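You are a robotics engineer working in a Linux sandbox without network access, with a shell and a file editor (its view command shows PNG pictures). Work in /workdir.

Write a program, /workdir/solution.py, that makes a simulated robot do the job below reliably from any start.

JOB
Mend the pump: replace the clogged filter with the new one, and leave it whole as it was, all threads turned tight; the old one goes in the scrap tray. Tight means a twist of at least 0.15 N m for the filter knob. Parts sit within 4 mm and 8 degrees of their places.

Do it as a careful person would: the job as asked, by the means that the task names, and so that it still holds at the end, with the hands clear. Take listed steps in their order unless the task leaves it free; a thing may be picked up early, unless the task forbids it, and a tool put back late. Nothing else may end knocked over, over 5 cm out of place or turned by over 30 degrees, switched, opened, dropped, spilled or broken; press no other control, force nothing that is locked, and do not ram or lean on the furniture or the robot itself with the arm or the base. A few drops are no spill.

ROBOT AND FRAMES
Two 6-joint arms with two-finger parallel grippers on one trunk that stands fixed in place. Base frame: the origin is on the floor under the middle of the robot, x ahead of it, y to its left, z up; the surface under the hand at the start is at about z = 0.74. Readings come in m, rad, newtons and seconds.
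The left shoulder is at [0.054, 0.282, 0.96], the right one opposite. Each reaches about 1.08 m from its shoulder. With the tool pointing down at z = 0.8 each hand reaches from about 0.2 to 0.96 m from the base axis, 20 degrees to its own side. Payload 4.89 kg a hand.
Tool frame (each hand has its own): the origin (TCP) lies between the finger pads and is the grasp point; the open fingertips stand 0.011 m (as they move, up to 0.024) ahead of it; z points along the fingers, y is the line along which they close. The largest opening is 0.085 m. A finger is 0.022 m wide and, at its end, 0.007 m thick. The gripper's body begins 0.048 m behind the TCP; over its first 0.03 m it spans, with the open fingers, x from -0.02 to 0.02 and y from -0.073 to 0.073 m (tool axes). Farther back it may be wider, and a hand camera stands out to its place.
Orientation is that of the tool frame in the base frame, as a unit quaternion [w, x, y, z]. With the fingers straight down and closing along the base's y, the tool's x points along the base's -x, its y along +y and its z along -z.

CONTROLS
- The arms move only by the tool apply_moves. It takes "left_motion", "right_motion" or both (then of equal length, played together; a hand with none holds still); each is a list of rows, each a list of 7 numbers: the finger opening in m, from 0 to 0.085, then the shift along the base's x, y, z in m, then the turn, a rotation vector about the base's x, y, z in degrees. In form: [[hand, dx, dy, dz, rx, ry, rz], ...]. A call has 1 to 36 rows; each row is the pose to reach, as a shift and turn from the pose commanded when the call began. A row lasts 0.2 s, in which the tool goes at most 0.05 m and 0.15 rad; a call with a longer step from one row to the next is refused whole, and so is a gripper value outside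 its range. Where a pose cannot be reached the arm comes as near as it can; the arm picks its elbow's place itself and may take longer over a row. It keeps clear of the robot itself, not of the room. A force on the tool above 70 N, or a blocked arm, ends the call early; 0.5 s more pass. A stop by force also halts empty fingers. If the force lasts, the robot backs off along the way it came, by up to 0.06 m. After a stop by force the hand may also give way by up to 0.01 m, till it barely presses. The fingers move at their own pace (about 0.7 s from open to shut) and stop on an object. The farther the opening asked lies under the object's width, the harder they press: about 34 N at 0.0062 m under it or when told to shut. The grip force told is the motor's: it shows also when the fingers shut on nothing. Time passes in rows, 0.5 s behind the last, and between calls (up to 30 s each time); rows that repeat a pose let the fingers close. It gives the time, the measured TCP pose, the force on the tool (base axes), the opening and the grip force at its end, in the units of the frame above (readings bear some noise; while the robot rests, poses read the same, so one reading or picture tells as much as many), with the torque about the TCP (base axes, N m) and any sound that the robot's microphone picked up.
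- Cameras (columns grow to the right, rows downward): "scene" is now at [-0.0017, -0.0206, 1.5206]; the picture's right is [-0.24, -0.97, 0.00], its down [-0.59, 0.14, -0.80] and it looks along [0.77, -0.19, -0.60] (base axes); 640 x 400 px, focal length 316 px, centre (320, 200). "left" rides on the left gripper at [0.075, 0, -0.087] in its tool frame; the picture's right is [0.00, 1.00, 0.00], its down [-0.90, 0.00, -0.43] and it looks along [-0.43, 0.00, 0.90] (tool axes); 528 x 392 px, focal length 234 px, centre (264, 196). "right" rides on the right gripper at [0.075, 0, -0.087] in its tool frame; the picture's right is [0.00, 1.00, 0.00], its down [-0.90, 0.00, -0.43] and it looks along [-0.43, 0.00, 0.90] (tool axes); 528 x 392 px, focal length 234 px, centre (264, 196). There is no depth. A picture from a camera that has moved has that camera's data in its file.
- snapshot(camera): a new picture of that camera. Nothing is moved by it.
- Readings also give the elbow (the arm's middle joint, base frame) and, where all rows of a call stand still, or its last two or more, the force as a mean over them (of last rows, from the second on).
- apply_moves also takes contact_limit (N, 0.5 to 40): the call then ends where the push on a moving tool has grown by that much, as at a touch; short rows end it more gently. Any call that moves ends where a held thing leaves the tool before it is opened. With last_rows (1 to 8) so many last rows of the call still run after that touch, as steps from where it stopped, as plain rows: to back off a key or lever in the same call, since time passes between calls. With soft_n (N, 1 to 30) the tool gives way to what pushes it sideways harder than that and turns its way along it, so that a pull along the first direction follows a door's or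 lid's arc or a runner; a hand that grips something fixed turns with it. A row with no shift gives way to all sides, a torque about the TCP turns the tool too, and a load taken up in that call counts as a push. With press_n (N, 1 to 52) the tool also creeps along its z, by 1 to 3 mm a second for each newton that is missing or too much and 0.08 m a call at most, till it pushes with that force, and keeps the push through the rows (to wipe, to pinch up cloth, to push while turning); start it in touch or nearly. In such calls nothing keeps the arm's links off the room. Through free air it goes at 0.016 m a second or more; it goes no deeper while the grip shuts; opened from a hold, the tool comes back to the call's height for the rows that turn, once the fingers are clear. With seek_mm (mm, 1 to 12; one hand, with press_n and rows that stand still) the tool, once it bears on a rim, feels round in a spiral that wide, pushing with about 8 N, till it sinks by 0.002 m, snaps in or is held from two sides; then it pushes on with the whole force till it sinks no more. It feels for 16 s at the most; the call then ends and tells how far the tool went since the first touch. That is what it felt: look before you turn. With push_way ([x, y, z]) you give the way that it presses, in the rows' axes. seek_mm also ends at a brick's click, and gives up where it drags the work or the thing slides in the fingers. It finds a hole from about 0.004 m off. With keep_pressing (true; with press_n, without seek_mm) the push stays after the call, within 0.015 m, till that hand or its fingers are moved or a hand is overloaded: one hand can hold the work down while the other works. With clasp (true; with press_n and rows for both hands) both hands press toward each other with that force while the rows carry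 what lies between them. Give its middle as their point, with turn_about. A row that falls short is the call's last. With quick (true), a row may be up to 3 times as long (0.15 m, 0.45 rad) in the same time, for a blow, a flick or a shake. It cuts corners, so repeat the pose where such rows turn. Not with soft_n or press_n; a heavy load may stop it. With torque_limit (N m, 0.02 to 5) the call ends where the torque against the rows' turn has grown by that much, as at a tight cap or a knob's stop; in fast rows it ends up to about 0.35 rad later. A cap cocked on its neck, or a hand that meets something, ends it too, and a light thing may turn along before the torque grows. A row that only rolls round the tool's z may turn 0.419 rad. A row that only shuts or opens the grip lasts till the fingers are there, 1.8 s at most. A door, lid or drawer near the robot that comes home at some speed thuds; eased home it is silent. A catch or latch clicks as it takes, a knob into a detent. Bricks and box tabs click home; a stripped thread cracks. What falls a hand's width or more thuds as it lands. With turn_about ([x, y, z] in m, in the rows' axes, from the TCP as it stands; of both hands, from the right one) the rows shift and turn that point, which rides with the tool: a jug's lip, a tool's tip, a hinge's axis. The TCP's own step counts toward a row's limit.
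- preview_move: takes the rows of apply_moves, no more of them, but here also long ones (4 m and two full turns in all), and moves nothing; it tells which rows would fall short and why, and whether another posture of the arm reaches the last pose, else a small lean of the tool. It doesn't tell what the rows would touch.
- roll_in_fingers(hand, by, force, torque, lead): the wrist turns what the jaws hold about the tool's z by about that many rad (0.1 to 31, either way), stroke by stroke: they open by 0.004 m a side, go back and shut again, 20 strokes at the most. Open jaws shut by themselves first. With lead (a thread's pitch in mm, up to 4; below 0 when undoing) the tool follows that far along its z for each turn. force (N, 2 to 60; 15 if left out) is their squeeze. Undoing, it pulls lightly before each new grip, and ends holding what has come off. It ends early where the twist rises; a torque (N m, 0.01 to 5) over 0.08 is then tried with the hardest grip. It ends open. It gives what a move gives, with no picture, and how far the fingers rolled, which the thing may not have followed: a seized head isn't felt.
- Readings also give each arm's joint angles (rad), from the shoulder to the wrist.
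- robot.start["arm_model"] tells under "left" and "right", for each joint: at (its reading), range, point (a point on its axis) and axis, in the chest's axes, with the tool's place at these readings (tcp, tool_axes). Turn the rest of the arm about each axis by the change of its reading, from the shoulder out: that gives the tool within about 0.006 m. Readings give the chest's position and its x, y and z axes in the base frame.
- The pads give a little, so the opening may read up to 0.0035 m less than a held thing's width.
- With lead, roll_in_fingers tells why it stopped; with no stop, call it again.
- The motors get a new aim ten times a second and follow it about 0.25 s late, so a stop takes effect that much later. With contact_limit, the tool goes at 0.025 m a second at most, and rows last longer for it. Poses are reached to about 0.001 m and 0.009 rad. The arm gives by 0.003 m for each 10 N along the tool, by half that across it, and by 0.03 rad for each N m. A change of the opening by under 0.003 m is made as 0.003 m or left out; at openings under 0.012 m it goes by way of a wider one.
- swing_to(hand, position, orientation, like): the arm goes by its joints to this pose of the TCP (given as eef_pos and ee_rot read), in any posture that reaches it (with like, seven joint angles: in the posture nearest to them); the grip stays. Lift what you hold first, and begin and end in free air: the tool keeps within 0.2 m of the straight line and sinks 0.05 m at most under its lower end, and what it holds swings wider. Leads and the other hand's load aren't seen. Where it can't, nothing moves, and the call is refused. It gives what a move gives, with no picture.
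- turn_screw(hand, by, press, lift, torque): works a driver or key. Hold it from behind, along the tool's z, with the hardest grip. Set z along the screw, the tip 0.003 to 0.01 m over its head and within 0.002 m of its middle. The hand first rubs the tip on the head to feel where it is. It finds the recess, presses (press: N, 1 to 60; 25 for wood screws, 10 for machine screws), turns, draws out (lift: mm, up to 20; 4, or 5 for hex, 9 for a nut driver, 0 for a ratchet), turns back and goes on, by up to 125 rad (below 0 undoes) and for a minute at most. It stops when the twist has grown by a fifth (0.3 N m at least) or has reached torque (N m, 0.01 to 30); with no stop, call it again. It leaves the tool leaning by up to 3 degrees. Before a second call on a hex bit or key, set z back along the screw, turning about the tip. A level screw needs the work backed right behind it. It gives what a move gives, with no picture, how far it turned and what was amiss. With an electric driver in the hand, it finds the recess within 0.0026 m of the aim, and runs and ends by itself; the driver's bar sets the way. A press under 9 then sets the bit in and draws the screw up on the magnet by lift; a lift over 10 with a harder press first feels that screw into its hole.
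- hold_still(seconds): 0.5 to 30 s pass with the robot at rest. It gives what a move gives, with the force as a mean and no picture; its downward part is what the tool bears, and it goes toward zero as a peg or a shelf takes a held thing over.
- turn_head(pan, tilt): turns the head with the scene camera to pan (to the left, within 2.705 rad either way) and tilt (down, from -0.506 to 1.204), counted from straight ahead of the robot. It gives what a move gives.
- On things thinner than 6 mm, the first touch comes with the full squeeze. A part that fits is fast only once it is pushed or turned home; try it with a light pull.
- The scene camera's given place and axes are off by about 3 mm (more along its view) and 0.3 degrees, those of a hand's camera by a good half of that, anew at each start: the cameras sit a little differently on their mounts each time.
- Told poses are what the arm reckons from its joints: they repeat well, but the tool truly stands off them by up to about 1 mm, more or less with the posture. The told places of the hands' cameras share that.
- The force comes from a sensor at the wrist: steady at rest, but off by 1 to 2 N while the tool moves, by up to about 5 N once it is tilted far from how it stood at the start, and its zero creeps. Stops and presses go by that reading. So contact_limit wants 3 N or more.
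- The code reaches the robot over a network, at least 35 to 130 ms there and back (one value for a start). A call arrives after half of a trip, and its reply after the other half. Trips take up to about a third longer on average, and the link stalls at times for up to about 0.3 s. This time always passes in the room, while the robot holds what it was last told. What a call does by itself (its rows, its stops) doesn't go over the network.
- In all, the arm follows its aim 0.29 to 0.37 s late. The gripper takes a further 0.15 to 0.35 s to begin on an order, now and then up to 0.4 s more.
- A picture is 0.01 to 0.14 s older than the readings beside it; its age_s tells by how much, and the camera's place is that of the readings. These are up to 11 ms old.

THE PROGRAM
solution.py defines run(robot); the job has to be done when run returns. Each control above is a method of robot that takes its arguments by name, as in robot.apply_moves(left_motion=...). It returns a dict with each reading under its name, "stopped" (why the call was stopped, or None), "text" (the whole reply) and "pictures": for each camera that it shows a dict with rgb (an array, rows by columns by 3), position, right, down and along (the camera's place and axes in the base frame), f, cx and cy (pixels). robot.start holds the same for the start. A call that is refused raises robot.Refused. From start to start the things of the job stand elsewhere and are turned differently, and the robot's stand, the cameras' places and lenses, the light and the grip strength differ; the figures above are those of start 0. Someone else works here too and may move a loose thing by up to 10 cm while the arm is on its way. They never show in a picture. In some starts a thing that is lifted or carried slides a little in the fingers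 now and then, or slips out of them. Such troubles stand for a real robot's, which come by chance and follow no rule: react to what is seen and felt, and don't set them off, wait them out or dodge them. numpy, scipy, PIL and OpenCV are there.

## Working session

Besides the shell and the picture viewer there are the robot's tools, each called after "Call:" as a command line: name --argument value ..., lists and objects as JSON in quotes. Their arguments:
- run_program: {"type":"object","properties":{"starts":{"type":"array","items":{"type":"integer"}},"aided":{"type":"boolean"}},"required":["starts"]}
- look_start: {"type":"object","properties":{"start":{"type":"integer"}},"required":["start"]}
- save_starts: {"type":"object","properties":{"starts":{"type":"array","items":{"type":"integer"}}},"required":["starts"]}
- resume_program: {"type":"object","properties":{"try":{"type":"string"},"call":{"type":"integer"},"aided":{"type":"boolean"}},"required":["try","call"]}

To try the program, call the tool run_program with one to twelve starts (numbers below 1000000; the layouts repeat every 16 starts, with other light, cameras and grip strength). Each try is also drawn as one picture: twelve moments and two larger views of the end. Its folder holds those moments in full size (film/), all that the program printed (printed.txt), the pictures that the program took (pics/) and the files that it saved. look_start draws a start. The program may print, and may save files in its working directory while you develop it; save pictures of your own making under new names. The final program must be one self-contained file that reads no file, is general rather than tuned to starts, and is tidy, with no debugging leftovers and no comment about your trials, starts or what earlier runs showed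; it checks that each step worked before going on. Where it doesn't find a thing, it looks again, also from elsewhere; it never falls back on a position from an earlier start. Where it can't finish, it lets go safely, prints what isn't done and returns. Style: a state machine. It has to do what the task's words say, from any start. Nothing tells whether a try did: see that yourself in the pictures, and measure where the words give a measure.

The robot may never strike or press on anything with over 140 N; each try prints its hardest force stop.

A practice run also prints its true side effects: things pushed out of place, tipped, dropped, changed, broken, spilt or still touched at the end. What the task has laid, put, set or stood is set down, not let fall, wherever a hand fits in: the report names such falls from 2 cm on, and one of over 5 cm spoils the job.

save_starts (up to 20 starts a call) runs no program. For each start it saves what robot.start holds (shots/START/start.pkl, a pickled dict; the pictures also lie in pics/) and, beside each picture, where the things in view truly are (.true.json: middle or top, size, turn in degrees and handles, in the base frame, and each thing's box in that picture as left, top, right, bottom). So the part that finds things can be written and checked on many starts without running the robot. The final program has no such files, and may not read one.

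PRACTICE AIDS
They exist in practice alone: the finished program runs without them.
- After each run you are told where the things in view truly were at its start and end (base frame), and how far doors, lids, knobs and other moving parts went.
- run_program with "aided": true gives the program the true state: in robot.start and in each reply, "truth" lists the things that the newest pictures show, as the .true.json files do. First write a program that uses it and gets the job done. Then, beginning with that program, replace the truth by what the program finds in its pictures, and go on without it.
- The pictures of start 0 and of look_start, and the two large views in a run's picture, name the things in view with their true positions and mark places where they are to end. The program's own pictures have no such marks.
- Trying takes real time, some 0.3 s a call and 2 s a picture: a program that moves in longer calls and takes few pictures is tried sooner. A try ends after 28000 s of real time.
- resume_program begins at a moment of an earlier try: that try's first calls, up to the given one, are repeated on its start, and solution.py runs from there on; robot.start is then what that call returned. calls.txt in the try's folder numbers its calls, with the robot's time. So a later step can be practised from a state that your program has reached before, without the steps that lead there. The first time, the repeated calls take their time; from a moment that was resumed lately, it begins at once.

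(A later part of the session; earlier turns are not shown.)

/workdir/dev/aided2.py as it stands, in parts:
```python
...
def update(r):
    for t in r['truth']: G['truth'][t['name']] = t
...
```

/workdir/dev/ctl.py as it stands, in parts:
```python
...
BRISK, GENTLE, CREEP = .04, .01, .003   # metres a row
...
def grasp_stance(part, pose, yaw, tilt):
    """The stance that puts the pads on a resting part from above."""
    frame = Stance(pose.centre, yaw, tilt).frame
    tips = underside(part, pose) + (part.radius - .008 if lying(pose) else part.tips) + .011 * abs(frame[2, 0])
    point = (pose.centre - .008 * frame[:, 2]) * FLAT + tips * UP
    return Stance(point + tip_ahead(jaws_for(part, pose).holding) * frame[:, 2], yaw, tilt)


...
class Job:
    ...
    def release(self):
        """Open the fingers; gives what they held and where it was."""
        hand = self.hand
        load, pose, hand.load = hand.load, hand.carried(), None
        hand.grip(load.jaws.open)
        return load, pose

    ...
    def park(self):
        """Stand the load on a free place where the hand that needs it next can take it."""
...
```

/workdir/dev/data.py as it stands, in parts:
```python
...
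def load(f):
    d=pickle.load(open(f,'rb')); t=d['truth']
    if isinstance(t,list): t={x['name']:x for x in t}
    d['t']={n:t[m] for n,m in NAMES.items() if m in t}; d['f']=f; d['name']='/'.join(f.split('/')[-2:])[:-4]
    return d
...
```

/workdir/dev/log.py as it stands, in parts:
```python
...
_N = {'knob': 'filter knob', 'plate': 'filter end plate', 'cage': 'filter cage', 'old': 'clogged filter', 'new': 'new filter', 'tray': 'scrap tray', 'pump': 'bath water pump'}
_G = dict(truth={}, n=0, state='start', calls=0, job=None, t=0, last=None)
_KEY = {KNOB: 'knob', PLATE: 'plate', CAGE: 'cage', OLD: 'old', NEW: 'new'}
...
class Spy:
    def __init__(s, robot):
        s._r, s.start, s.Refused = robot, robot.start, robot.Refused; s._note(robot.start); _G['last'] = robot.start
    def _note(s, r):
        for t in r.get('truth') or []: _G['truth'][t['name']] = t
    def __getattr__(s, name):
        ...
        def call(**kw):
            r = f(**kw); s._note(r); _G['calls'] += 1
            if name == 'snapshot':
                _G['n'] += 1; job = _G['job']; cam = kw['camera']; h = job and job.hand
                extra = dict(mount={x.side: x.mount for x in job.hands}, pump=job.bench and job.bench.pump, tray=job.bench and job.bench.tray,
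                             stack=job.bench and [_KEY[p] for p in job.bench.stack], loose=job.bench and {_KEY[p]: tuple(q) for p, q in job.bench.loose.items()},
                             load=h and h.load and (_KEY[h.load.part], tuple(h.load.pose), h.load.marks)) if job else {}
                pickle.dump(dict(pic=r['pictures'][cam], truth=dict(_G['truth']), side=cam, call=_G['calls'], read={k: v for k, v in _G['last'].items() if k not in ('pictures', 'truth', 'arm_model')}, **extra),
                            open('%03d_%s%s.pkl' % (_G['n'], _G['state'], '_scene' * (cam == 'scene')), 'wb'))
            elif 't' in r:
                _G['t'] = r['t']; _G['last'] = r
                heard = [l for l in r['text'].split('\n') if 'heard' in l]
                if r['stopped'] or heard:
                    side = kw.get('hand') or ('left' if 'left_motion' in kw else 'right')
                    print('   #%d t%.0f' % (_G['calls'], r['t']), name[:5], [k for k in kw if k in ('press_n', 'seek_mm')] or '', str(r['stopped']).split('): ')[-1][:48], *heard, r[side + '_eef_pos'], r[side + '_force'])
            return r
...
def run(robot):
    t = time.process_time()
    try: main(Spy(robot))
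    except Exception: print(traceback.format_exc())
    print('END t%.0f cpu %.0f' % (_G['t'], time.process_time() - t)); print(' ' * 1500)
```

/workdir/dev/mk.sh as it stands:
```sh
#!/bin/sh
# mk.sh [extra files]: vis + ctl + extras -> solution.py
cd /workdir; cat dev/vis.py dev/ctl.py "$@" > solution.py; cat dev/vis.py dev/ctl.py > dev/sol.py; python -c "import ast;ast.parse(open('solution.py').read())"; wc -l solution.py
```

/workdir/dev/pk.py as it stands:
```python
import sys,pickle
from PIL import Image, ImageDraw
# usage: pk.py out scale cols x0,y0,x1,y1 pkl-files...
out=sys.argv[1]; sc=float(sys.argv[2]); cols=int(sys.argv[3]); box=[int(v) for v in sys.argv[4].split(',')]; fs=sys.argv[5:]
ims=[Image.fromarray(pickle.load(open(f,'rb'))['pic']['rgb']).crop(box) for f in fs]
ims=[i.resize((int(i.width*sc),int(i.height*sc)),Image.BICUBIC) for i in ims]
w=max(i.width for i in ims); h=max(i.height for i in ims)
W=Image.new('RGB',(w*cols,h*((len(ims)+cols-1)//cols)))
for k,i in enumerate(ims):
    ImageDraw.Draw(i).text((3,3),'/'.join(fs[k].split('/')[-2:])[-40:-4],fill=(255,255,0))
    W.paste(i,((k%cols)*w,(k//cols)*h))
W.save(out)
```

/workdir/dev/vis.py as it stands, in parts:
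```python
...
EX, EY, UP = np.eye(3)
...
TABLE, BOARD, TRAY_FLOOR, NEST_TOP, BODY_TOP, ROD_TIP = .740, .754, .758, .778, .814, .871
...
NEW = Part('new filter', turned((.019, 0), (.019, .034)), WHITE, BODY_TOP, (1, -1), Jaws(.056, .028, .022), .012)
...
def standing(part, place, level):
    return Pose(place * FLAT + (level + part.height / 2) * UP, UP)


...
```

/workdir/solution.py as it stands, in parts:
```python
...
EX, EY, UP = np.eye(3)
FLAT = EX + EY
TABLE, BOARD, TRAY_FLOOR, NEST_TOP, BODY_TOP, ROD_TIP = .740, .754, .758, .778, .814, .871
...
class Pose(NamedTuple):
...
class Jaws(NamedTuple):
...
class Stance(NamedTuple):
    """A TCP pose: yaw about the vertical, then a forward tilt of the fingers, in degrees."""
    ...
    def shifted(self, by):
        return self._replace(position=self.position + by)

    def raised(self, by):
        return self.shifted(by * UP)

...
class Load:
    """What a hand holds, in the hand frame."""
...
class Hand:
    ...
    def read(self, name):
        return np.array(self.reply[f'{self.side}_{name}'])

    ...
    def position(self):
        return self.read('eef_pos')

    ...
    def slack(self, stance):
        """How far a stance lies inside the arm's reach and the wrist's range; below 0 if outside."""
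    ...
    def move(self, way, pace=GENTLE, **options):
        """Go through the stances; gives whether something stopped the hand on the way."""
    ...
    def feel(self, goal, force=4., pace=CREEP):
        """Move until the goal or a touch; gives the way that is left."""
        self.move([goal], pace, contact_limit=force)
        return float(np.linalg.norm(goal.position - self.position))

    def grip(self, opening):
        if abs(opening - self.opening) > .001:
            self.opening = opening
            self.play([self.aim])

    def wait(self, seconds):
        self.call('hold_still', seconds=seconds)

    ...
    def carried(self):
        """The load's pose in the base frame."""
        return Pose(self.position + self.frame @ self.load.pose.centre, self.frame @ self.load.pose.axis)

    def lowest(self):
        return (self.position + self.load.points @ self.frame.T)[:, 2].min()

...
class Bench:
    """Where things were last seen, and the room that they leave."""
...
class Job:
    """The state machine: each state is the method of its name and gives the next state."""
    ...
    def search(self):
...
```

View /workdir/runs/013_start0/film.png

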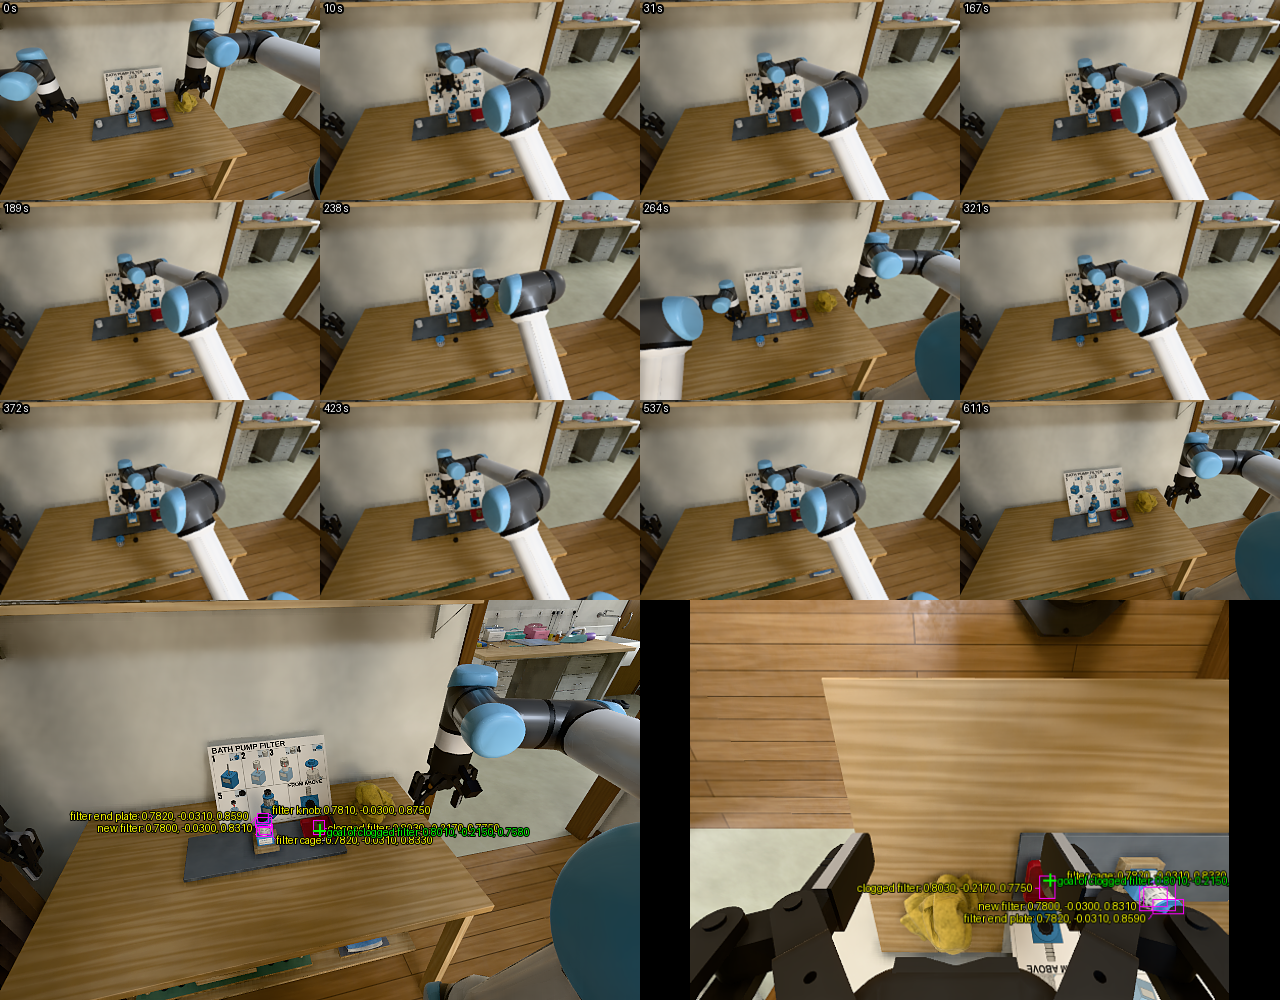

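```bash
cd /workdir && ls runs/013_start0/*.pkl | sed -n 15,32p; python dev/pk.py m1.png 2.5 4 184,150,344,310 runs/013_start0/017_*.pkl runs/013_start0/018_*.pkl runs/013_start0/026_*.pkl runs/013_start0/027_*.pkl runs/013_start0/029_*.pkl runs/013_start9/021_*.pkl runs/013_start9/025_*.pkl runs/013_start9/031_*.pkl; grep -h -i -E "^ *(grip|held|hold).*(new|old)|(new|old).*(width|grip)" runs/012_*/printed.txt | head -50 | cut -c1-200
```

```text
runs/013_start0/015_park.pkl
runs/013_start0/016_inspect.pkl
runs/013_start0/017_take_off.pkl
runs/013_start0/018_take_off.pkl
runs/013_start0/019_inspect.pkl
runs/013_start0/020_fetch.pkl
runs/013_start0/021_fetch.pkl
runs/013_start0/022_fetch.pkl
runs/013_start0/023_fetch.pkl
runs/013_start0/024_inspect.pkl
runs/013_start0/025_fetch.pkl
runs/013_start0/026_fetch.pkl
runs/013_start0/027_fetch.pkl
runs/013_start0/028_fetch.pkl
runs/013_start0/029_fit.pkl
runs/013_start0/030_inspect.pkl
runs/013_start0/031_fetch.pkl
runs/013_start0/032_fetch.pkl
gripped old t 188.1 0.0297 12.5 [-0.6, 0.1, 3.3]
gripped new t 212.8 0.0277 7.2 [-1.0, 0.2, 3.4]
gripped old t 190.8 0.0291 14.5 [-0.1, 1.0, 4.5]
gripped new t 213.9 0.0279 8.1 [-0.8, -1.0, 3.3]
gripped old t 214.1 0.03 11.3 [-0.4, 0.4, 2.3]
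gripped new t 239.9 0.0285 7.6 [-0.1, 0.3, 2.6]
gripped old t 213.4 0.0289 16.0 [-0.6, -0.3, 2.7]
gripped new t 239.5 0.0281 10.2 [-0.6, 0.5, 2.4]
gripped old t 207.6 0.0288 16.4 [1.4, 2.6, 1.7]
gripped new t 234.0 0.0308 0.7 [-0.2, 0.1, -0.1]
gripped new t 254.9 0.0276 6.4 [-0.4, 0.1, -0.1]
gripped old t 197.3 0.0293 15.0 [-0.3, -0.4, 3.3]
gripped new t 224.6 0.028 10.2 [0.2, 0.7, 3.3]
gripped old t 229.6 0.0292 13.1 [-0.2, -2.7, 2.8]
gripped new t 255.2 0.0279 8.1 [-0.2, 0.4, 2.9]
gripped old t 217.3 0.0293 14.7 [0.1, 0.1, 3.1]
gripped new t 242.4 0.0279 6.3 [-0.1, 0.6, 2.5]
gripped old t 199.8 0.03 11.2 [0.2, -0.1, 2.2]
gripped new t 229.6 0.0284 8.8 [0.4, -0.8, -0.4]
gripped old t 186.9 0.0295 13.0 [-0.4, -1.1, 2.2]
gripped new t 212.3 0.0285 7.1 [0.7, 0.0, 3.1]
```

View /workdir/m1.png

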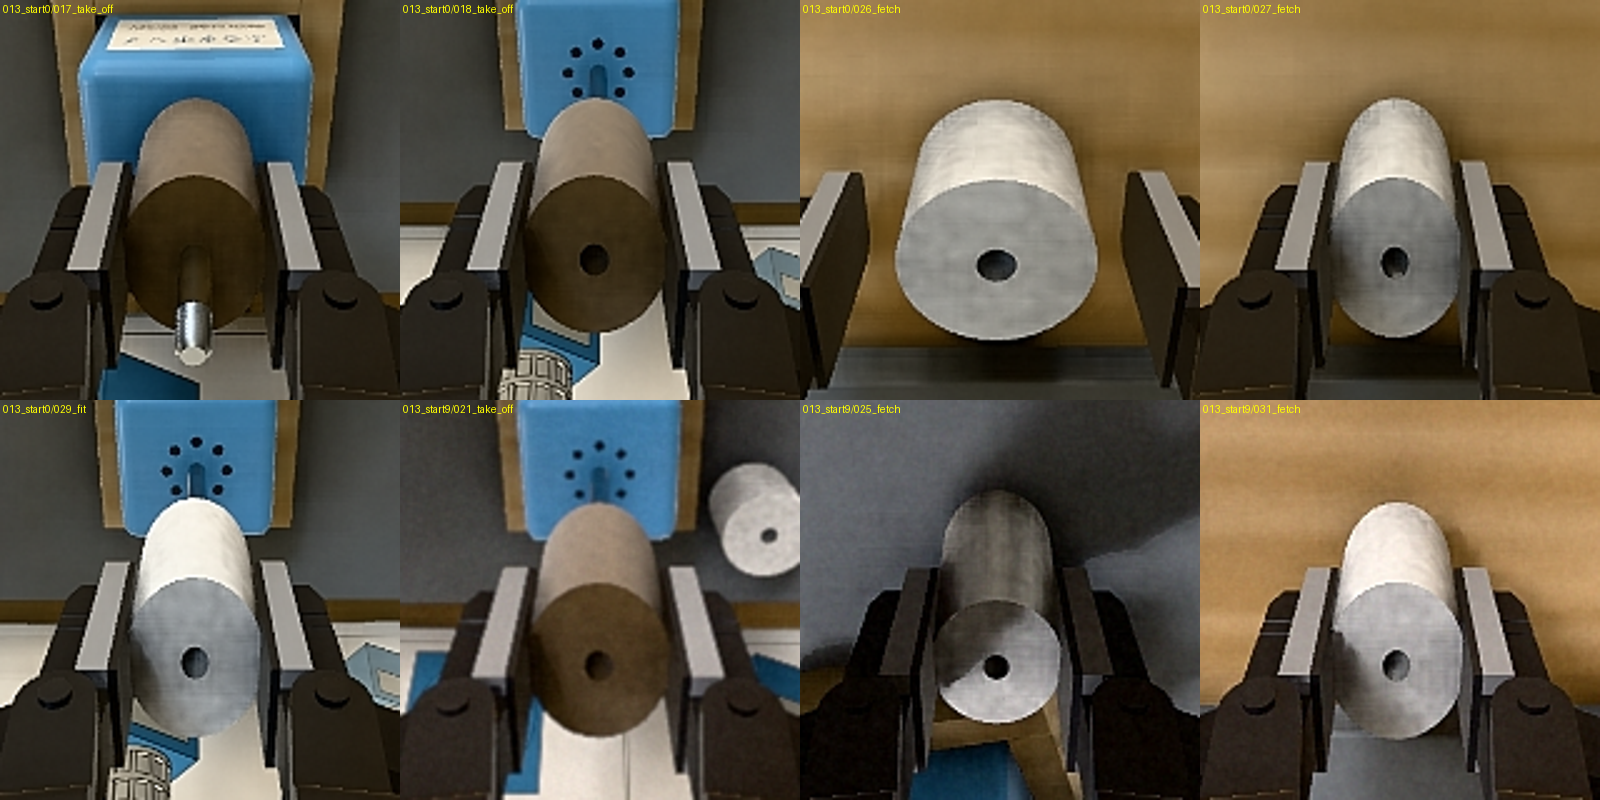

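```bash
cd /workdir && sed -n 84,108p runs/013_start0/calls.txt | cut -c1-200; python - <<'E'
import pickle
d=pickle.load(open('/workdir/runs/013_start0/029_fit.pkl','rb')); print({k:v for k,v in d.items() if k not in('pic','truth')})
E
grep -h -A6 "gripped new" runs/012_*/printed.txt | cut -c1-180 | head -70
```

```text
84 308.6 s hold_still
85 308.7 s snapshot
86 310.0 s apply_moves
87 310.0 s snapshot
88 321.1 s apply_moves
89 321.2 s snapshot
90 322.5 s apply_moves
91 323.8 s apply_moves
92 325.0 s apply_moves
93 331.9 s apply_moves
94 332.9 s apply_moves
95 350.2 s apply_moves
96 351.3 s apply_moves
97 353.7 s apply_moves
98 354.7 s apply_moves
99 372.0 s apply_moves
100 373.1 s apply_moves
101 375.4 s apply_moves
102 376.4 s apply_moves
103 393.8 s apply_moves
104 395.8 s apply_moves
105 397.0 s apply_moves
106 398.5 s apply_moves
107 398.6 s snapshot
108 402.0 s apply_moves
{'side': 'right', 'call': 89, 'read': {'stopped': None, 'text': "t: 321.1\nleft_eef_pos: [0.4798, 0.42, 1.0801]\nleft_ee_rot: [0.001, 0.002, 1.0, 0.0]\nleft_force: [-0.5, 0.2, -0.1]\nleft_mean force: [-0.3, 0.05, -0.35]\nleft_ft_torque: [-0.02, -0.07, -0.01]\nleft_gripper_width: 0.0567\nleft_grip_force: 0.0\nleft_joint angles: [-0.325, -0.216, 0.0, 1.922, 1.709, 1.571, -0.326]\nleft_elbow: [-0.0241, 0.384, 1.3751]\nright_eef_pos: [0.7796, -0.0315, 0.9187]\nright_ee_rot: [0.001, 0.0, 1.0, 0.002]\nright_force: [-0.8, 0.2, 0.1]\nright_mean force: [-0.71, 0.5, 0.06]\nright_ft_torque: [-0.04, -0.1, 0.0]\nright_gripper_width: 0.0252\nright_grip_force: 13.0\nright_joint angles: [0.33, 0.859, 0.0, 0.909, 1.772, 1.567, 0.33]\nright_elbow: [0.3619, -0.309, 1.2379]\nright joints allow a turn about the tool's z of: [2.618, -3.316]\nchest position: [0.0, 0.0001, 0.9601]\nchest axes: [[1.0, 0.0, 0.0], [0.0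, 1.0, 0.0], [0.0, 0.0, 1.0]]\nhead pan, tilt: [-0.241, 0.648]", 't': 321.1, 'left_eef_pos': [0.4798, 0.42, 1.0801], 'left_ee_rot': [0.001, 0.002, 1.0, 0.0], 'left_force': [-0.5, 0.2, -0.1], 'left_mean force': [-0.3, 0.05, -0.35], 'left_ft_torque': [-0.02, -0.07, -0.01], 'left_gripper_width': 0.0567, 'left_grip_force': 0.0, 'left_joint angles': [-0.325, -0.216, 0.0, 1.922, 1.709, 1.571, -0.326], 'left_elbow': [-0.0241, 0.384, 1.3751], 'right_eef_pos': [0.7796, -0.0315, 0.9187], 'right_ee_rot': [0.001, 0.0, 1.0, 0.002], 'right_force': [-0.8, 0.2, 0.1], 'right_mean force': [-0.71, 0.5, 0.06], 'right_ft_torque': [-0.04, -0.1, 0.0], 'right_gripper_width': 0.0252, 'right_grip_force': 13.0, 'right_joint angles': [0.33, 0.859, 0.0, 0.909, 1.772, 1.567, 0.33], 'right_elbow': [0.3619, -0.309, 1.2379], "right joints allow a turn about the tool's z of": [2.618, -3.316], 'chest position': [0.0, 0.0001, 0.9601], 'chest axes': [[1.0, 0.0, 0.0], [0.0, 1.0, 0.0], [0.0, 0.0, 1.0]], 'head pan, tilt': [-0.241, 0.648]}, 'mount': {'left': array([0., 0., 0.]), 'right': array([-0.00206244,  0.00116918,  0.00073689])}, 'pump': array([ 0.78043402, -0.03110381,  0.        ]), 'tray': array([ 0.8035, -0.218 ,  0.    ]), 'stack': [], 'loose': {'knob': (array([ 0.63083976, -0.0303    ,  0.749     ]), array([0., 0., 1.])), 'plate': (array([0.63053884, 0.0593555 , 0.785     ]), array([0., 0., 1.])), 'cage': (array([0.63053884, 0.0593555 , 0.759     ]), array([0., 0., 1.])), 'old': (array([ 0.80322354, -0.21779315,  0.775     ]), array([0., 0., 1.]))}, 'load': ('new', (array([ 2.77192021e-04, -3.30960538e-05, -1.88043800e-02]), array([0.00199999, 0.00399998, 0.99999   ])), array([[261.64637263, 218.20894296],
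       [261.35004884, 254.29044097]]))}
gripped new t 212.8 0.0277 7.2 [-1.0, 0.2, 3.4]
down new t 226.2 [ 0.7312 -0.03    0.8498] [ 0.731 -0.03   0.814] 0 [-1.2, 0.4, 0.9]
plan plate ('right', np.float64(0.0), np.float64(0.0), np.float64(0.077), np.float64(0.186), np.float64(0.125))
gripped plate t 237.1 0.0261 32.1 [-0.6, 0.0, 0.2]
!! MOVED t 238.2 cage [0.586 0.06  0.759] -> [0.586 0.06  0.774] tilt 0 right [0.586  0.0598 0.8214]
!! STILL STUCK
!! MOVED t 240.3 cage [0.586 0.06  0.774] -> [0.585 0.06  0.901] tilt 0 right [0.5856 0.0595 0.9489]
--
gripped new t 213.9 0.0279 8.1 [-0.8, -1.0, 3.3]
down new t 225.7 [0.7813 0.12   0.8499] [0.781 0.12  0.814] 0 [0.3, -0.6, 1.5]
plan plate ('left', np.float64(0.0), np.float64(0.0), np.float64(0.077), np.float64(0.281), np.float64(0.121))
gripped plate t 236.8 0.0261 35.1 [0.3, -1.0, 0.6]
!! MOVED t 238.0 cage [0.636 0.21  0.759] -> [0.636 0.21  0.774] tilt 0 left [0.6358 0.21   0.8214]
!! STILL STUCK
!! MOVED t 240.3 cage [0.636 0.21  0.774] -> [0.636 0.21  0.901] tilt 0 left [0.6358 0.2101 0.9488]
--
gripped new t 239.9 0.0285 7.6 [-0.1, 0.3, 2.6]
down new t 247.4 [0.7812 0.0189 0.9064] [0.781 0.019 0.87 ] 0 [-0.2, -0.1, 0.3]
   t 254.9 ['stopped in row 2 (left hand): it sank and bears again, or is held from two sides; the commanded pose is now th']
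seek new t 254.9 [0.7804 0.0194 0.8496] [0.781 0.02  0.814] [0.2, -0.2, 0.8]
plan cage ('left', np.float64(0.0), np.float64(0.0), np.float64(0.077), np.float64(0.143), np.float64(0.076))
gripped cage t 266.7 0.0468 18.4 [-0.2, -0.2, 0.5]
down cage t 278.4 [0.7811 0.0202 0.8511] [0.78  0.02  0.814] 0 [-0.2, -0.2, 0.9]
--
gripped new t 239.5 0.0281 10.2 [-0.6, 0.5, 2.4]
down new t 248.1 [ 0.781  -0.0304  0.8981] [ 0.781 -0.03   0.862] 0 [0.3, 0.2, 1.0]
!! SLIDE t 271.3 new [-0.1  0.5 -2.7] tilt 0 at [0.781, -0.03, 0.831] tcp [ 0.7807 -0.0308  0.8474] w 0.0281 9.9
seek new t 271.3 [ 0.7807 -0.0308  0.8474] [ 0.781 -0.03   0.814] [-0.4, 0.6, 0.3]
plan cage ('right', np.float64(0.0), np.float64(0.0), np.float64(0.077), np.float64(0.246), np.float64(0.08))
gripped cage t 288.6 0.0467 26.4 [-0.1, -0.3, 0.5]
down cage t 300.6 [ 0.7811 -0.03    0.8509] [ 0.782 -0.03   0.814] 0 [0.2, 0.1, 0.7]
--
gripped new t 234.0 0.0308 0.7 [-0.2, 0.1, -0.1]
!! SLIDE t 235.7 new [ 4.6  0.2 14.5] tilt 0 at [0.896, 0.093, 0.771] tcp [0.8904 0.0929 0.8063] w 0.0288 21.1
   t 237.2 ['stopped in row 5 (left hand): the held thing left the tool; the commanded pose is now the measured one']
!! SLIDE t 237.2 new [21.2 -0.2 80.3] tilt 0 at [0.896, 0.093, 0.771] tcp [0.89   0.0931 0.8894] w 0.0256 0.4
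!! LOST new {'name': 'new filter', 'centre': [0.896, 0.093, 0.771], 'size': [0.038, 0.038, 0.034], 'yaw': 22.0, 'tilt': 0, 'foot_top_z': [0.754, 0.788]}
!! lies {'name': 'new filter', 'centre': [0.896, 0.093, 0.771], 'size': [0.038, 0.038, 0.034], 'yaw': 22.0, 'tilt': 0, 'foot_top_z': [0.754, 0.788]}
plan new ('left', np.float64(0.0), np.float64(15.0), np.float64(0.025), np.float64(0.072), np.float64(0.071))
gripped new t 254.9 0.0276 6.4 [-0.4, 0.1, -0.1]
correct [-0.002  0.    -0.   ]
down new t 264.1 [ 0.8232 -0.0299  0.8993] [ 0.83  -0.03   0.862] 0 [-0.5, 0.4, 1.0]
   t 272.7 ['stopped in row 2 (left hand): it sank and bears again, or is held from two sides; the commanded pose is now th']
!! SLIDE t 272.7 new [ 1.5  0.6 -0.8] tilt 3 at [0.835, -0.03, 0.832] tcp [ 0.8296 -0.0303  0.8522] w 0.0276 6.2
seek new t 272.7 [ 0.8296 -0.0303  0.8522] [ 0.835 -0.03   0.815] [-1.6, 0.0, 0.9]
plan cage ('right', np.float64(0.0), np.float64(0.0), np.float64(0.077), np.float64(0.203), np.float64(0.037))
--
gripped new t 224.6 0.028 10.2 [0.2, 0.7, 3.3]
down new t 236.8 [0.7811 0.0699 0.8502] [0.781 0.07  0.814] 0 [0.6, 0.2, 1.0]
plan plate ('left', np.float64(0.0), np.float64(0.0), np.float64(0.076), np.float64(0.262), np.float64(0.101))
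gripped plate t 249.7 0.026 44.4 [0.5, -0.1, 1.3]
!! MOVED t 251.1 cage [0.636 0.16  0.759] -> [0.636 0.16  0.774] tilt 0 left [0.6375 0.1597 0.8218]
!! STILL STUCK
!! MOVED t 253.4 cage [0.636 0.16  0.774] -> [0.636 0.16  0.901] tilt 0 left [0.6372 0.1599 0.9483]
--
gripped new t 255.2 0.0279 8.1 [-0.2, 0.4, 2.9]
down new t 263.2 [0.8315 0.0199 0.9063] [0.831 0.02  0.87 ] 1 [-0.3, 0.3, 0.0]
   t 266.1 ['stopped in row 2 (left hand): it sank and bears again, or is held from two sides; the commanded pose is now th']
seek new t 266.1 [0.8312 0.0202 0.8975] [0.831 0.02  0.862] [0.6, 0.7, 1.4]
down new t 267.2 [0.8312 0.0202 0.8975] [0.831 0.02  0.862] 1 [0.6, 0.1, 1.3]
down new t 268.3 [0.8311 0.0202 0.8975] [0.831 0.02  0.862] 1 [0.4, 0.4, 1.3]
!! MOVED t 269.9 new [0.831 0.02  0.879] -> [0.83  0.02  0.831] tilt 0 left [0.8311 0.0202 0.8975]
--
gripped new t 242.4 0.0279 6.3 [-0.1, 0.6, 2.5]
down new t 250.8 [0.7809 0.02   0.8979] [0.781 0.02  0.862] 0 [-0.2, 0.3, 0.5]
   t 257.0 ['stopped in row 2 (left hand): it sank and bears again, or is held from two sides; the commanded pose is now th']
seek new t 257.0 [0.7805 0.0205 0.8496] [0.781 0.02  0.814] [-1.1, -0.2, 0.5]
plan cage ('left', np.float64(0.0), np.float64(0.0), np.float64(0.076), np.float64(0.143), np.float64(0.076))
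gripped cage t 268.7 0.0468 21.9 [0.1, 0.1, -0.1]
down cage t 280.7 [0.7814 0.0203 0.8512] [0.781 0.02  0.814] 0 [-0.5, 0.3, 0.5]
```

```bash
cd /workdir && cat > dev/res.py <<'E'
"""res.py snapshot.pkl experiment.py : builds solution.py that restores the job at that snapshot and runs experiment's go(job)."""
import sys,pickle,base64,os,subprocess,re
f,exp=sys.argv[1:3]; d=pickle.load(open(f,'rb')); d.pop('pic')
n=int(re.search(r'start(\d+)',f).group(1)); sp=os.path.join(os.path.dirname(f),'000_start.pkl')
st=pickle.load(open(sp if os.path.exists(sp) else '/workdir/shots/%d/start.pkl'%(n%16),'rb'))
d['arm_model']=st['arm_model']; d['n']=int(os.path.basename(f)[:3])
open('/workdir/dev/_res.py','w').write('''
import base64
_D = pickle.loads(base64.b64decode(%r))
def restore(robot):
    d = _D; P = {v: k for k, v in _KEY.items()}
    robot.start = dict(d['read'], arm_model=d['arm_model']); _G['last'] = d['read']; _G['calls'] = d['call']; _G['n'] = d['n']; _G['truth'].update(d['truth'])
    job = _G['job'] = Job(robot); job.calibrated = True
    job.bench = b = Bench(d['pump'], d['tray']); b.stack = [P[k] for k in d['stack']]; b.loose = {P[k]: Pose(*v) for k, v in d['loose'].items()}
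    for h in job.hands:
        h.mount = d['mount'][h.side]; h.opening = float(h.read('gripper_width'))
        if h.side == d['side']: job.hand = h
    job.main = max(job.hands, key=lambda h: h.slack(Stance(b.pump + .93 * UP)))
    if d['load']:
        p = P[d['load'][0]]; job.hand.load = Load(p, Pose(*d['load'][1]), p.jaws, d['load'][2], *d['load'][3:]); job.hand.opening = p.jaws.shut
    return job
def main(robot): go(restore(robot))
'''%base64.b64encode(pickle.dumps(d)))
subprocess.run(['/workdir/dev/mk.sh','dev/log.py','dev/_res.py',exp]); print('resume call',d['call'])
E
python - <<'E'
s=open('/workdir/dev/log.py').read()
s=s.replace("h.load.marks))","h.load.marks, h.load.caged))")
s=s.replace("_G['last'] = robot.start\n","_G['last'] = robot.start\n        if 'arm_model' in robot.start: pickle.dump({k: v for k, v in robot.start.items() if k != 'pictures'}, open('000_start.pkl', 'wb'))\n")
s=s.replace("if r['stopped'] or heard:","if (r['stopped'] or heard) and not _G.get('quiet'):")
open('/workdir/dev/log.py','w').write(s)
E
cat > dev/x1.py <<'E'
def tru(job, n):
    job.robot.snapshot(camera=job.hand.side); t = _G['truth'][_N[n]]
    return t['centre'], t['tilt']
def go(job):
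    hand, bench = job.hand, job.bench; _G['quiet'] = True
    home = hand.aim.shifted((bench.pump - hand.carried().centre) * FLAT + (ROD_TIP + .004 - hand.lowest()) * UP)
    for w in (.026, .031, .034):
        hand.load.jaws = Jaws(.056, .024, w)
        for off in ((0, 0), (.7, 0), (-.7, 0), (0, .7), (0, -.7), (1.4, 0), (-1.4, 0), (0, 1.4), (0, -1.4)):
            g = home.shifted(np.append(off, 0) / 1e3); hand.move([g]); hand.move([g]); hand.grip(w); p0 = hand.position
            hand.feel(hand.aim.raised(-.03), 3.); hand.wait(.5)
            print(w, off, ((p0 - home.position) * 1e3).round(1)[:2], 'low %.4f' % hand.lowest(), hand.read('force'), hand.read('gripper_width'), hand.read('grip_force'), end=' ')
            hand.move([hand.aim._replace(position=hand.aim.position * FLAT + home.position[2] * UP)])
            c, tilt = tru(job, 'new'); print(((c - hand.carried().centre) * 1e3).round(1), tilt)
            hand.load.pose = hand.load.pose._replace(centre=hand.load.pose.centre + (c[2] - hand.carried().centre[2]) * UP * (abs(c[2] - hand.carried().centre[2]) > .001))
            home = home._replace(position=home.position * FLAT + (hand.position[2] + ROD_TIP + .004 - hand.lowest()) * UP)
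E
python dev/res.py runs/013_start0/029_fit.pkl dev/x1.py
```

```text
1362 solution.py
resume call 89
```

Call:
resume_program --try "013_start0" --call 89 --aided true

```text
start 0: the program ran to its end; ended at 535 s after 165 calls; force stops 0; side effects: none; picture: runs/014_start0/film.png
truly, at the start (base frame, m): new filter middle [0.799, 0.189, 0.771], turned 55.0 degrees; filter cage middle [0.781, -0.03, 0.833], turned -90.0 degrees; filter end plate middle [0.781, -0.03, 0.859], turned -90.0 degrees; filter knob middle [0.781, -0.03, 0.875], turned -90.0 degrees; clogged filter middle [0.781, -0.03, 0.831], turned -90.0 degrees; pump scrap top [0.801, -0.215, 0.758], turned -90.0 degrees; bath water pump middle [0.795, -0.03, 0.812], turned -90.0 degrees
truly, at the end (base frame, m): new filter middle [0.781, -0.03, 0.831], turned 81.0 degrees; filter cage middle [0.631, 0.059, 0.759], turned -89.0 degrees; filter end plate middle [0.631, 0.059, 0.785], turned -89.0 degrees; filter knob middle [0.63, -0.03, 0.749], turned -90.0 degrees; clogged filter middle [0.803, -0.217, 0.775], turned -89.0 degrees; pump scrap top [0.801, -0.215, 0.758], turned -90.0 degrees; peg hanger leaflet middle [0.987, -0.052, 1.583], turned -90.0 degrees
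0.031 (0, 1.4) [-21.7 -11.8] low 0.7855 [-0.1  0.2  0.4] 0.0315 0.0 [-28.8 -13.7  -6.4] 0
0.031 (0, -1.4) [-22.2 -12.2] low 0.7847 [ 0.  -0.1  0.5] 0.0315 0.1 [-33.9 -13.5  -9. ] 0
0.034 (0, 0) [-24.2 -13.2] low 0.7844 [0.  0.9 0.8] 0.0345 0.2 [-38.1 -18.   -8.6] 0
0.034 (0.7, 0) [-25.4 -14.1] low 0.7843 [-0.1 -0.4  0.8] 0.0345 0.0 [-43.7 -17.8  -8.8] 0
0.034 (-0.7, 0) [-26.6 -14.8] low 0.7846 [0.1 0.3 0.7] 0.0345 0.0 [-50.5 -22.   -9.3] 0
0.034 (0, 0.7) [-28.5 -14.9] low 0.7835 [0.3 0.1 0.1] 0.0345 0.1 [-52.9 -26.   -8.2] 0
0.034 (0, -0.7) [-29.5 -15.9] low 0.7843 [-0.7 -0.5  0.7] 0.0345 0.1 [-59.6 -26.2  -9.2] 0
0.034 (1.4, 0) [-30.6 -16.9] low 0.7840 [-0.3 -0.1  0.1] 0.0345 0.1 [-68.7 -29.8 -10.2] 0
0.034 (-1.4, 0) [-32.  -16.9] low 0.7824 [-0.4 -0.2  0. ] 0.0345 0.0 [-72.8 -32.7  -6.1] 0
0.034 (0, 1.4) [-32.4 -17.8] low 0.7834 [-0.8 -0.1 -0.1] 0.0345 0.0 [-77.8 -37.3  -6.8] 0
0.034 (0, -1.4) [-33.2 -18.2] low 0.7829 [-0.2  0.  -0.1] 0.0345 0.0 [-84.3 -37.2  -6.2] 0
END t535 cpu 1
```

```bash
cd /workdir && cat runs/014_start0/printed.txt | head -24| cut -c1-150
```

```text
0.026 (0, 0) [0.4 0.5] low 0.8455 [0.2 0.2 0.9] 0.0255 0.1 [  0.1   0.7 -60.8] 0
0.026 (0.7, 0) [0.4 0.4] low 0.8451 [-0.2  0.5  0.9] 0.0255 0.1 [ -0.6   0.5 -61.2] 0
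0.026 (-0.7, 0) [-0.7 -0.4] low 0.8450 [ 0.  -0.4  1.7] 0.0255 0.0 [  1.    1.  -61.2] 0
0.026 (0, 0.7) [-0.4  0.7] low 0.8453 [0.3 0.8 0.8] 0.0255 0.0 [  0.4   0.  -61.5] 0
0.026 (0, -0.7) [-1.9 -1.3] low 0.8236 [-0.2 -0.1  1.5] 0.0255 0.0 [  0.1   1.6 -43.7] 0
0.026 (1.4, 0) [-4.2 -2.1] low 0.7903 [-0.1  0.1  0.9] 0.0255 0.0 [ -0.2  -0.1 -13.1] 0
0.026 (-1.4, 0) [-6.7 -4.3] low 0.7902 [ 0.  -0.7  1. ] 0.0255 0.1 [ -2.3   0.9 -13.5] 0
0.026 (0, 1.4) [-10.1  -5.4] low 0.7881 [ 0.3 -0.2  0.3] 0.0255 0.0 [-4.7  0.5 -9.1] 0
0.026 (0, -1.4) [-11.3  -6.4] low 0.7882 [-0.4 -0.5  0.6] 0.0255 0.0 [-7.4 -1.  -8.5] 0
0.031 (0, 0) [-13.6  -7.1] low 0.7885 [-0.7 -0.1  1.2] 0.0315 0.1 [-10.   -2.1  -8.4] 0
0.031 (0.7, 0) [-15.   -8.2] low 0.7882 [-0.4 -0.2  0.8] 0.0315 0.1 [-12.5  -3.2  -8.3] 0
0.031 (-0.7, 0) [-16.3  -9.1] low 0.7862 [-0.2 -0.4  0.4] 0.0315 0.0 [-15.2  -4.3  -6.3] 0
0.031 (0, 0.7) [-17.1  -9.4] low 0.7862 [-0.8 -0.4  0.4] 0.0315 0.0 [-16.4  -7.3  -6.5] 0
0.031 (0, -0.7) [-17.9 -10. ] low 0.7857 [ 0.  -0.1  0.5] 0.0315 0.1 [-20.5  -6.8  -6.7] 0
0.031 (1.4, 0) [-19.5 -10.7] low 0.7854 [-0.6 -0.6  0.8] 0.0315 0.1 [-23.1  -8.9  -6.3] 0
0.031 (-1.4, 0) [-20.3 -11.5] low 0.7857 [-0.9  0.   0.3] 0.0315 0.0 [-25.8 -10.2  -6.8] 0
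0.031 (0, 1.4) [-21.7 -11.8] low 0.7855 [-0.1  0.2  0.4] 0.0315 0.0 [-28.8 -13.7  -6.4] 0
0.031 (0, -1.4) [-22.2 -12.2] low 0.7847 [ 0.  -0.1  0.5] 0.0315 0.1 [-33.9 -13.5  -9. ] 0
0.034 (0, 0) [-24.2 -13.2] low 0.7844 [0.  0.9 0.8] 0.0345 0.2 [-38.1 -18.   -8.6] 0
0.034 (0.7, 0) [-25.4 -14.1] low 0.7843 [-0.1 -0.4  0.8] 0.0345 0.0 [-43.7 -17.8  -8.8] 0
0.034 (-0.7, 0) [-26.6 -14.8] low 0.7846 [0.1 0.3 0.7] 0.0345 0.0 [-50.5 -22.   -9.3] 0
0.034 (0, 0.7) [-28.5 -14.9] low 0.7835 [0.3 0.1 0.1] 0.0345 0.1 [-52.9 -26.   -8.2] 0
0.034 (0, -0.7) [-29.5 -15.9] low 0.7843 [-0.7 -0.5  0.7] 0.0345 0.1 [-59.6 -26.2  -9.2] 0
0.034 (1.4, 0) [-30.6 -16.9] low 0.7840 [-0.3 -0.1  0.1] 0.0345 0.1 [-68.7 -29.8 -10.2] 0
```

```bash
cd /workdir && cat > dev/x1.py <<'E'
def tru(job, n):
    job.robot.snapshot(camera=job.hand.side); t = _G['truth'][_N[n]]
    return np.array(t['centre']), t['tilt']
def go(job):
    hand, bench = job.hand, job.bench; _G['quiet'] = True
    hand.move([hand.aim.shifted((bench.pump - hand.carried().centre) * FLAT + (ROD_TIP + .002 - hand.lowest()) * UP)])
    job.release(); hand.wait(1.)
    pose = standing(NEW, bench.pump, NEW.seat); g0 = grasp_stance(NEW, pose, 0, 0)
    for w in (.022, .026, .029, .032):
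        for off in ((0, 0), (.7, 0), (-.7, 0), (0, .7), (0, -.7), (1.4, 0), (0, 1.4)):
            if abs(tru(job, 'new')[0][2] - .831) > .002: print('not home', tru(job, 'new')); return
            hand.move([g0]); hand.move([g0]); hand.grip(w); hand.wait(1.); f0 = hand.read('grip_force'); p0 = hand.position
            hand.move([g0.raised(.061)]); g = g0.raised(.061).shifted(np.append(off, 0) / 1e3); hand.move([g]); hand.move([g])
            c, _ = tru(job, 'new'); p1 = hand.position; f1 = hand.read('grip_force')
            hand.feel(hand.aim.raised(-.06), 3.); hand.wait(.5); c2, tilt = tru(job, 'new')
            print(w, off, ((p1 - p0) * 1e3).round(1)[:2], 'foot %.3f -> %.3f' % (c[2] - .017, c2[2] - .017), 'hand %.4f' % (hand.position[2] - p0[2] + .814), tilt, hand.read('force'), hand.read('gripper_width'), f0, f1, hand.read('grip_force'))
            hand.grip(.056); hand.wait(1.)
E
python dev/res.py runs/013_start0/029_fit.pkl dev/x1.py
```

```text
1363 solution.py
resume call 89
```

Call:
resume_program --try "013_start0" --call 89 --aided true

```text
start 0: the program ran to its end; ended at 443 s after 103 calls; force stops 0; side effects: none; picture: runs/015_start0/film.png
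truly, at the start (base frame, m): new filter middle [0.799, 0.189, 0.771], turned 55.0 degrees; filter cage middle [0.781, -0.03, 0.833], turned -90.0 degrees; filter end plate middle [0.781, -0.03, 0.859], turned -90.0 degrees; filter knob middle [0.781, -0.03, 0.875], turned -90.0 degrees; clogged filter middle [0.781, -0.03, 0.831], turned -90.0 degrees; pump scrap top [0.801, -0.215, 0.758], turned -90.0 degrees; bath water pump middle [0.795, -0.03, 0.812], turned -90.0 degrees
truly, at the end (base frame, m): new filter middle [0.779, -0.026, 0.879], turned 129.0 degrees; filter cage middle [0.631, 0.059, 0.759], turned -89.0 degrees; filter end plate middle [0.631, 0.059, 0.785], turned -89.0 degrees; filter knob middle [0.63, -0.03, 0.749], turned -90.0 degrees; clogged filter middle [0.803, -0.217, 0.775], turned -89.0 degrees; pump scrap top [0.801, -0.215, 0.758], turned -90.0 degrees; bath water pump middle [0.795, -0.031, 0.812], turned -90.0 degrees; slate service board middle [0.781, -0.03, 0.759], turned -90.0 degrees; pump leaflet middle [0.993, -0.088, 0.873], turned -90.0 degrees; scrap tray middle [0.801, -0.215, 0.765], turned -90.0 degrees
0.022 (0, 0) [-0.2  0. ] foot 0.873 -> 0.870 hand 0.8702 0 [ 0.3 -0.1  0.6] 0.0255 19.4 14.2 14.2
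0.022 (0.7, 0) [1.8 0.5] foot 0.874 -> 0.871 hand 0.8704 1 [-0.3  0.1  0.4] 0.0255 19.4 14.8 15.1
0.022 (-0.7, 0) [-0.5 -0.2] foot 0.874 -> 0.870 hand 0.8707 0 [ 0.4 -0.1  0.8] 0.0255 19.0 15.1 14.2
0.022 (0, 0.7) [0.7 1. ] foot 0.874 -> 0.871 hand 0.8710 0 [-0.7 -0.1  0.4] 0.0255 19.5 13.6 14.4
0.022 (0, -0.7) [ 0.5 -1.1] foot 0.874 -> 0.871 hand 0.8709 0 [-0.2 -0.8  0.8] 0.0255 18.7 15.3 14.9
0.022 (1.4, 0) [ 2.1 -0.4] foot 0.874 -> 0.871 hand 0.8713 0 [-0.1  0.1  0.7] 0.0255 19.1 14.3 13.8
0.022 (0, 1.4) [-0.3  0.8] foot 0.874 -> 0.872 hand 0.8722 1 [0.3 0.2 0.7] 0.0255 18.3 15.0 14.7
not home (array([ 0.779, -0.026,  0.879]), 19)
END t443 cpu 0
```

```bash
cd /workdir && cat runs/015_start0/printed.txt | head -34| cut -c1-150
```

```text
0.022 (0, 0) [-0.2  0. ] foot 0.873 -> 0.870 hand 0.8702 0 [ 0.3 -0.1  0.6] 0.0255 19.4 14.2 14.2
0.022 (0.7, 0) [1.8 0.5] foot 0.874 -> 0.871 hand 0.8704 1 [-0.3  0.1  0.4] 0.0255 19.4 14.8 15.1
0.022 (-0.7, 0) [-0.5 -0.2] foot 0.874 -> 0.870 hand 0.8707 0 [ 0.4 -0.1  0.8] 0.0255 19.0 15.1 14.2
0.022 (0, 0.7) [0.7 1. ] foot 0.874 -> 0.871 hand 0.8710 0 [-0.7 -0.1  0.4] 0.0255 19.5 13.6 14.4
0.022 (0, -0.7) [ 0.5 -1.1] foot 0.874 -> 0.871 hand 0.8709 0 [-0.2 -0.8  0.8] 0.0255 18.7 15.3 14.9
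0.022 (1.4, 0) [ 2.1 -0.4] foot 0.874 -> 0.871 hand 0.8713 0 [-0.1  0.1  0.7] 0.0255 19.1 14.3 13.8
0.022 (0, 1.4) [-0.3  0.8] foot 0.874 -> 0.872 hand 0.8722 1 [0.3 0.2 0.7] 0.0255 18.3 15.0 14.7
not home (array([ 0.779, -0.026,  0.879]), 19)
END t443 cpu 0
                                                                                                                                                      
```

```bash
cd /workdir && sed -i 's/for w in (.022, .026, .029, .032):/for w in (.032, .029, .026):/; s/(0, -.7), (1.4, 0), (0, 1.4))/(0, -.7), (-1.4, 0), (0, -1.4))/' dev/x1.py && python dev/res.py runs/013_start0/029_fit.pkl dev/x1.py
```

```text
1363 solution.py
resume call 89
```

Call:
resume_program --try "013_start0" --call 89 --aided true

```text
start 0: the program ran to its end; ended at 695 s after 297 calls; force stops 0; side effects: none; picture: runs/016_start0/film.png
truly, at the start (base frame, m): new filter middle [0.799, 0.189, 0.771], turned 55.0 degrees; filter cage middle [0.781, -0.03, 0.833], turned -90.0 degrees; filter end plate middle [0.781, -0.03, 0.859], turned -90.0 degrees; filter knob middle [0.781, -0.03, 0.875], turned -90.0 degrees; clogged filter middle [0.781, -0.03, 0.831], turned -90.0 degrees; pump scrap top [0.801, -0.215, 0.758], turned -90.0 degrees; bath water pump middle [0.795, -0.03, 0.812], turned -90.0 degrees
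truly, at the end (base frame, m): new filter middle [0.781, -0.03, 0.831], turned 51.0 degrees; filter cage middle [0.631, 0.059, 0.759], turned -89.0 degrees; filter end plate middle [0.631, 0.059, 0.785], turned -89.0 degrees; filter knob middle [0.63, -0.03, 0.749], turned -90.0 degrees; clogged filter middle [0.803, -0.217, 0.775], turned -89.0 degrees; pump scrap top [0.801, -0.215, 0.758], turned -90.0 degrees; bath water pump middle [0.794, -0.031, 0.812], turned -90.0 degrees; slate service board middle [0.781, -0.03, 0.759], turned -90.0 degrees; pump leaflet middle [0.993, -0.088, 0.873], turned -90.0 degrees; scrap tray middle [0.801, -0.215, 0.765], turned -90.0 degrees
.0297 3.0 3.5 2.8
0.029 (0, -0.7) [ 0.2 -0.3] foot 0.814 -> 0.814 hand 0.8350 0 [0.5 0.3 1.2] 0.0291 8.1 0.0 0.4
0.029 (-1.4, 0) [-1.3  0.6] foot 0.874 -> 0.862 hand 0.8624 0 [-0.1 -0.1 -0.6] 0.0297 17.1 2.6 2.7
0.029 (0, -1.4) [ 0.6 -0.7] foot 0.874 -> 0.871 hand 0.8703 0 [ 0.  -0.6  0.3] 0.0297 3.5 3.0 2.8
0.026 (0, 0) [-0.6  0.1] foot 0.874 -> 0.862 hand 0.8619 1 [0.5 0.3 1.2] 0.0276 7.3 6.1 6.4
0.026 (0.7, 0) [1. 0.] foot 0.814 -> 0.814 hand 0.8358 0 [ 0.  -0.2  0.9] 0.0255 12.5 0.0 0.0
0.026 (-0.7, 0) [-1.3  0.3] foot 0.874 -> 0.870 hand 0.8703 0 [-0.4  0.1  0.5] 0.0276 4.9 5.3 5.0
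0.026 (0, 0.7) [0.3 1. ] foot 0.875 -> 0.871 hand 0.8709 0 [-0.3  0.5  1.1] 0.0276 5.6 4.7 4.8
0.026 (0, -0.7) [-0.2 -1. ] foot 0.874 -> 0.871 hand 0.8705 1 [-0.3  1.   0.4] 0.0276 5.6 5.6 5.3
0.026 (-1.4, 0) [-1.1  0. ] foot 0.814 -> 0.813 hand 0.8341 0 [-0.5  0.2  0.4] 0.0255 30.2 0.0 0.0
0.026 (0, -1.4) [-0.4 -1. ] foot 0.875 -> 0.871 hand 0.8710 0 [-0.4  0.1  0.6] 0.0276 5.0 4.8 5.0
END t695 cpu 1
```

```bash
cd /workdir && cat runs/016_start0/printed.txt | head -10| cut -c1-150
```

```text
0.032 (0, 0) [-0.6 -0.2] foot 0.874 -> 0.815 hand 0.8149 0 [-0.5 -0.4  0.9] 0.0312 2.1 2.0 2.0
0.032 (0.7, 0) [0.8 0.1] foot 0.875 -> 0.815 hand 0.8145 0 [-0.4  0.4  0.9] 0.0324 1.7 1.8 1.6
0.032 (-0.7, 0) [-0.6  0.1] foot 0.875 -> 0.815 hand 0.8148 0 [-0.7 -0.6  1.1] 0.0321 1.6 2.7 1.7
0.032 (0, 0.7) [-0.4  1.1] foot 0.875 -> 0.816 hand 0.8156 0 [-0.6 -0.4  1.3] 0.0321 0.0 1.8 1.9
0.032 (0, -0.7) [-0.3 -1.1] foot 0.874 -> 0.814 hand 0.8142 0 [-0.4  0.3  1.8] 0.0324 3.0 2.3 1.0
0.032 (-1.4, 0) [-1.  -0.8] foot 0.875 -> 0.862 hand 0.8612 1 [-0.1  0.3  0.7] 0.0312 1.5 2.0 2.0
0.032 (0, -1.4) [-0.2 -2. ] foot 0.874 -> 0.872 hand 0.8703 1 [ 0.  -0.4  0.2] 0.0312 2.1 2.7 2.7
0.029 (0, 0) [0.1 1. ] foot 0.875 -> 0.815 hand 0.8149 1 [-0.3 -0.5  0.9] 0.03 9.4 2.9 2.8
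0.029 (0.7, 0) [ 0.7 -0.3] foot 0.875 -> 0.815 hand 0.8145 0 [-0.3  0.1  0.7] 0.03 3.0 3.5 2.5
0.029 (-0.7, 0) [-0.2 -0.3] foot 0.875 -> 0.815 hand 0.8148 0 [ 0.3 -0.2  0.5] 0.0297 3.5 2.8 2.7
```

```bash
cd /workdir && cat > dev/x2.py <<'E'
def tru(job, n):
    job.robot.snapshot(camera=job.hand.side); t = _G['truth'][_N[n]]
    return np.array(t['centre']), t['tilt']
def go(job):
    hand, bench = job.hand, job.bench; _G['quiet'] = True
    job.park()
    for ws in ((.031,), (.040, .036, .031), (.029,)):
        for k in range(7):
            c, _ = tru(job, 'new'); g0 = grasp_stance(NEW, standing(NEW, c + [.001 * (k % 3 - 1), .001 * (k - 3), 0], TABLE), 15 * k - 45, 0)
            hand.move([g0.raised(.04), g0]); tr = []
            for w in ws: hand.grip(w)
            for i in range(5): tr.append('%.1f/%.1f' % (hand.read('gripper_width') * 1e3, hand.read('grip_force'))); hand.wait(.5)
            c0, _ = tru(job, 'new'); p0 = hand.position
            hand.move([g0.raised(.05), g0.raised(.05).shifted(.06 * EX), g0.raised(.05)], .02); c1, tilt = tru(job, 'new')
            print(ws, *tr, (((c1 - c0) - (hand.position - p0)) * 1e3).round(0), tilt, hand.read('grip_force'))
            hand.feel(g0.raised(-.002), 3.5, GENTLE); hand.grip(.056); hand.wait(1.); hand.move([hand.aim.raised(.04)])
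E
python dev/res.py runs/013_start0/029_fit.pkl dev/x2.py
```

```text
1362 solution.py
resume call 89
```

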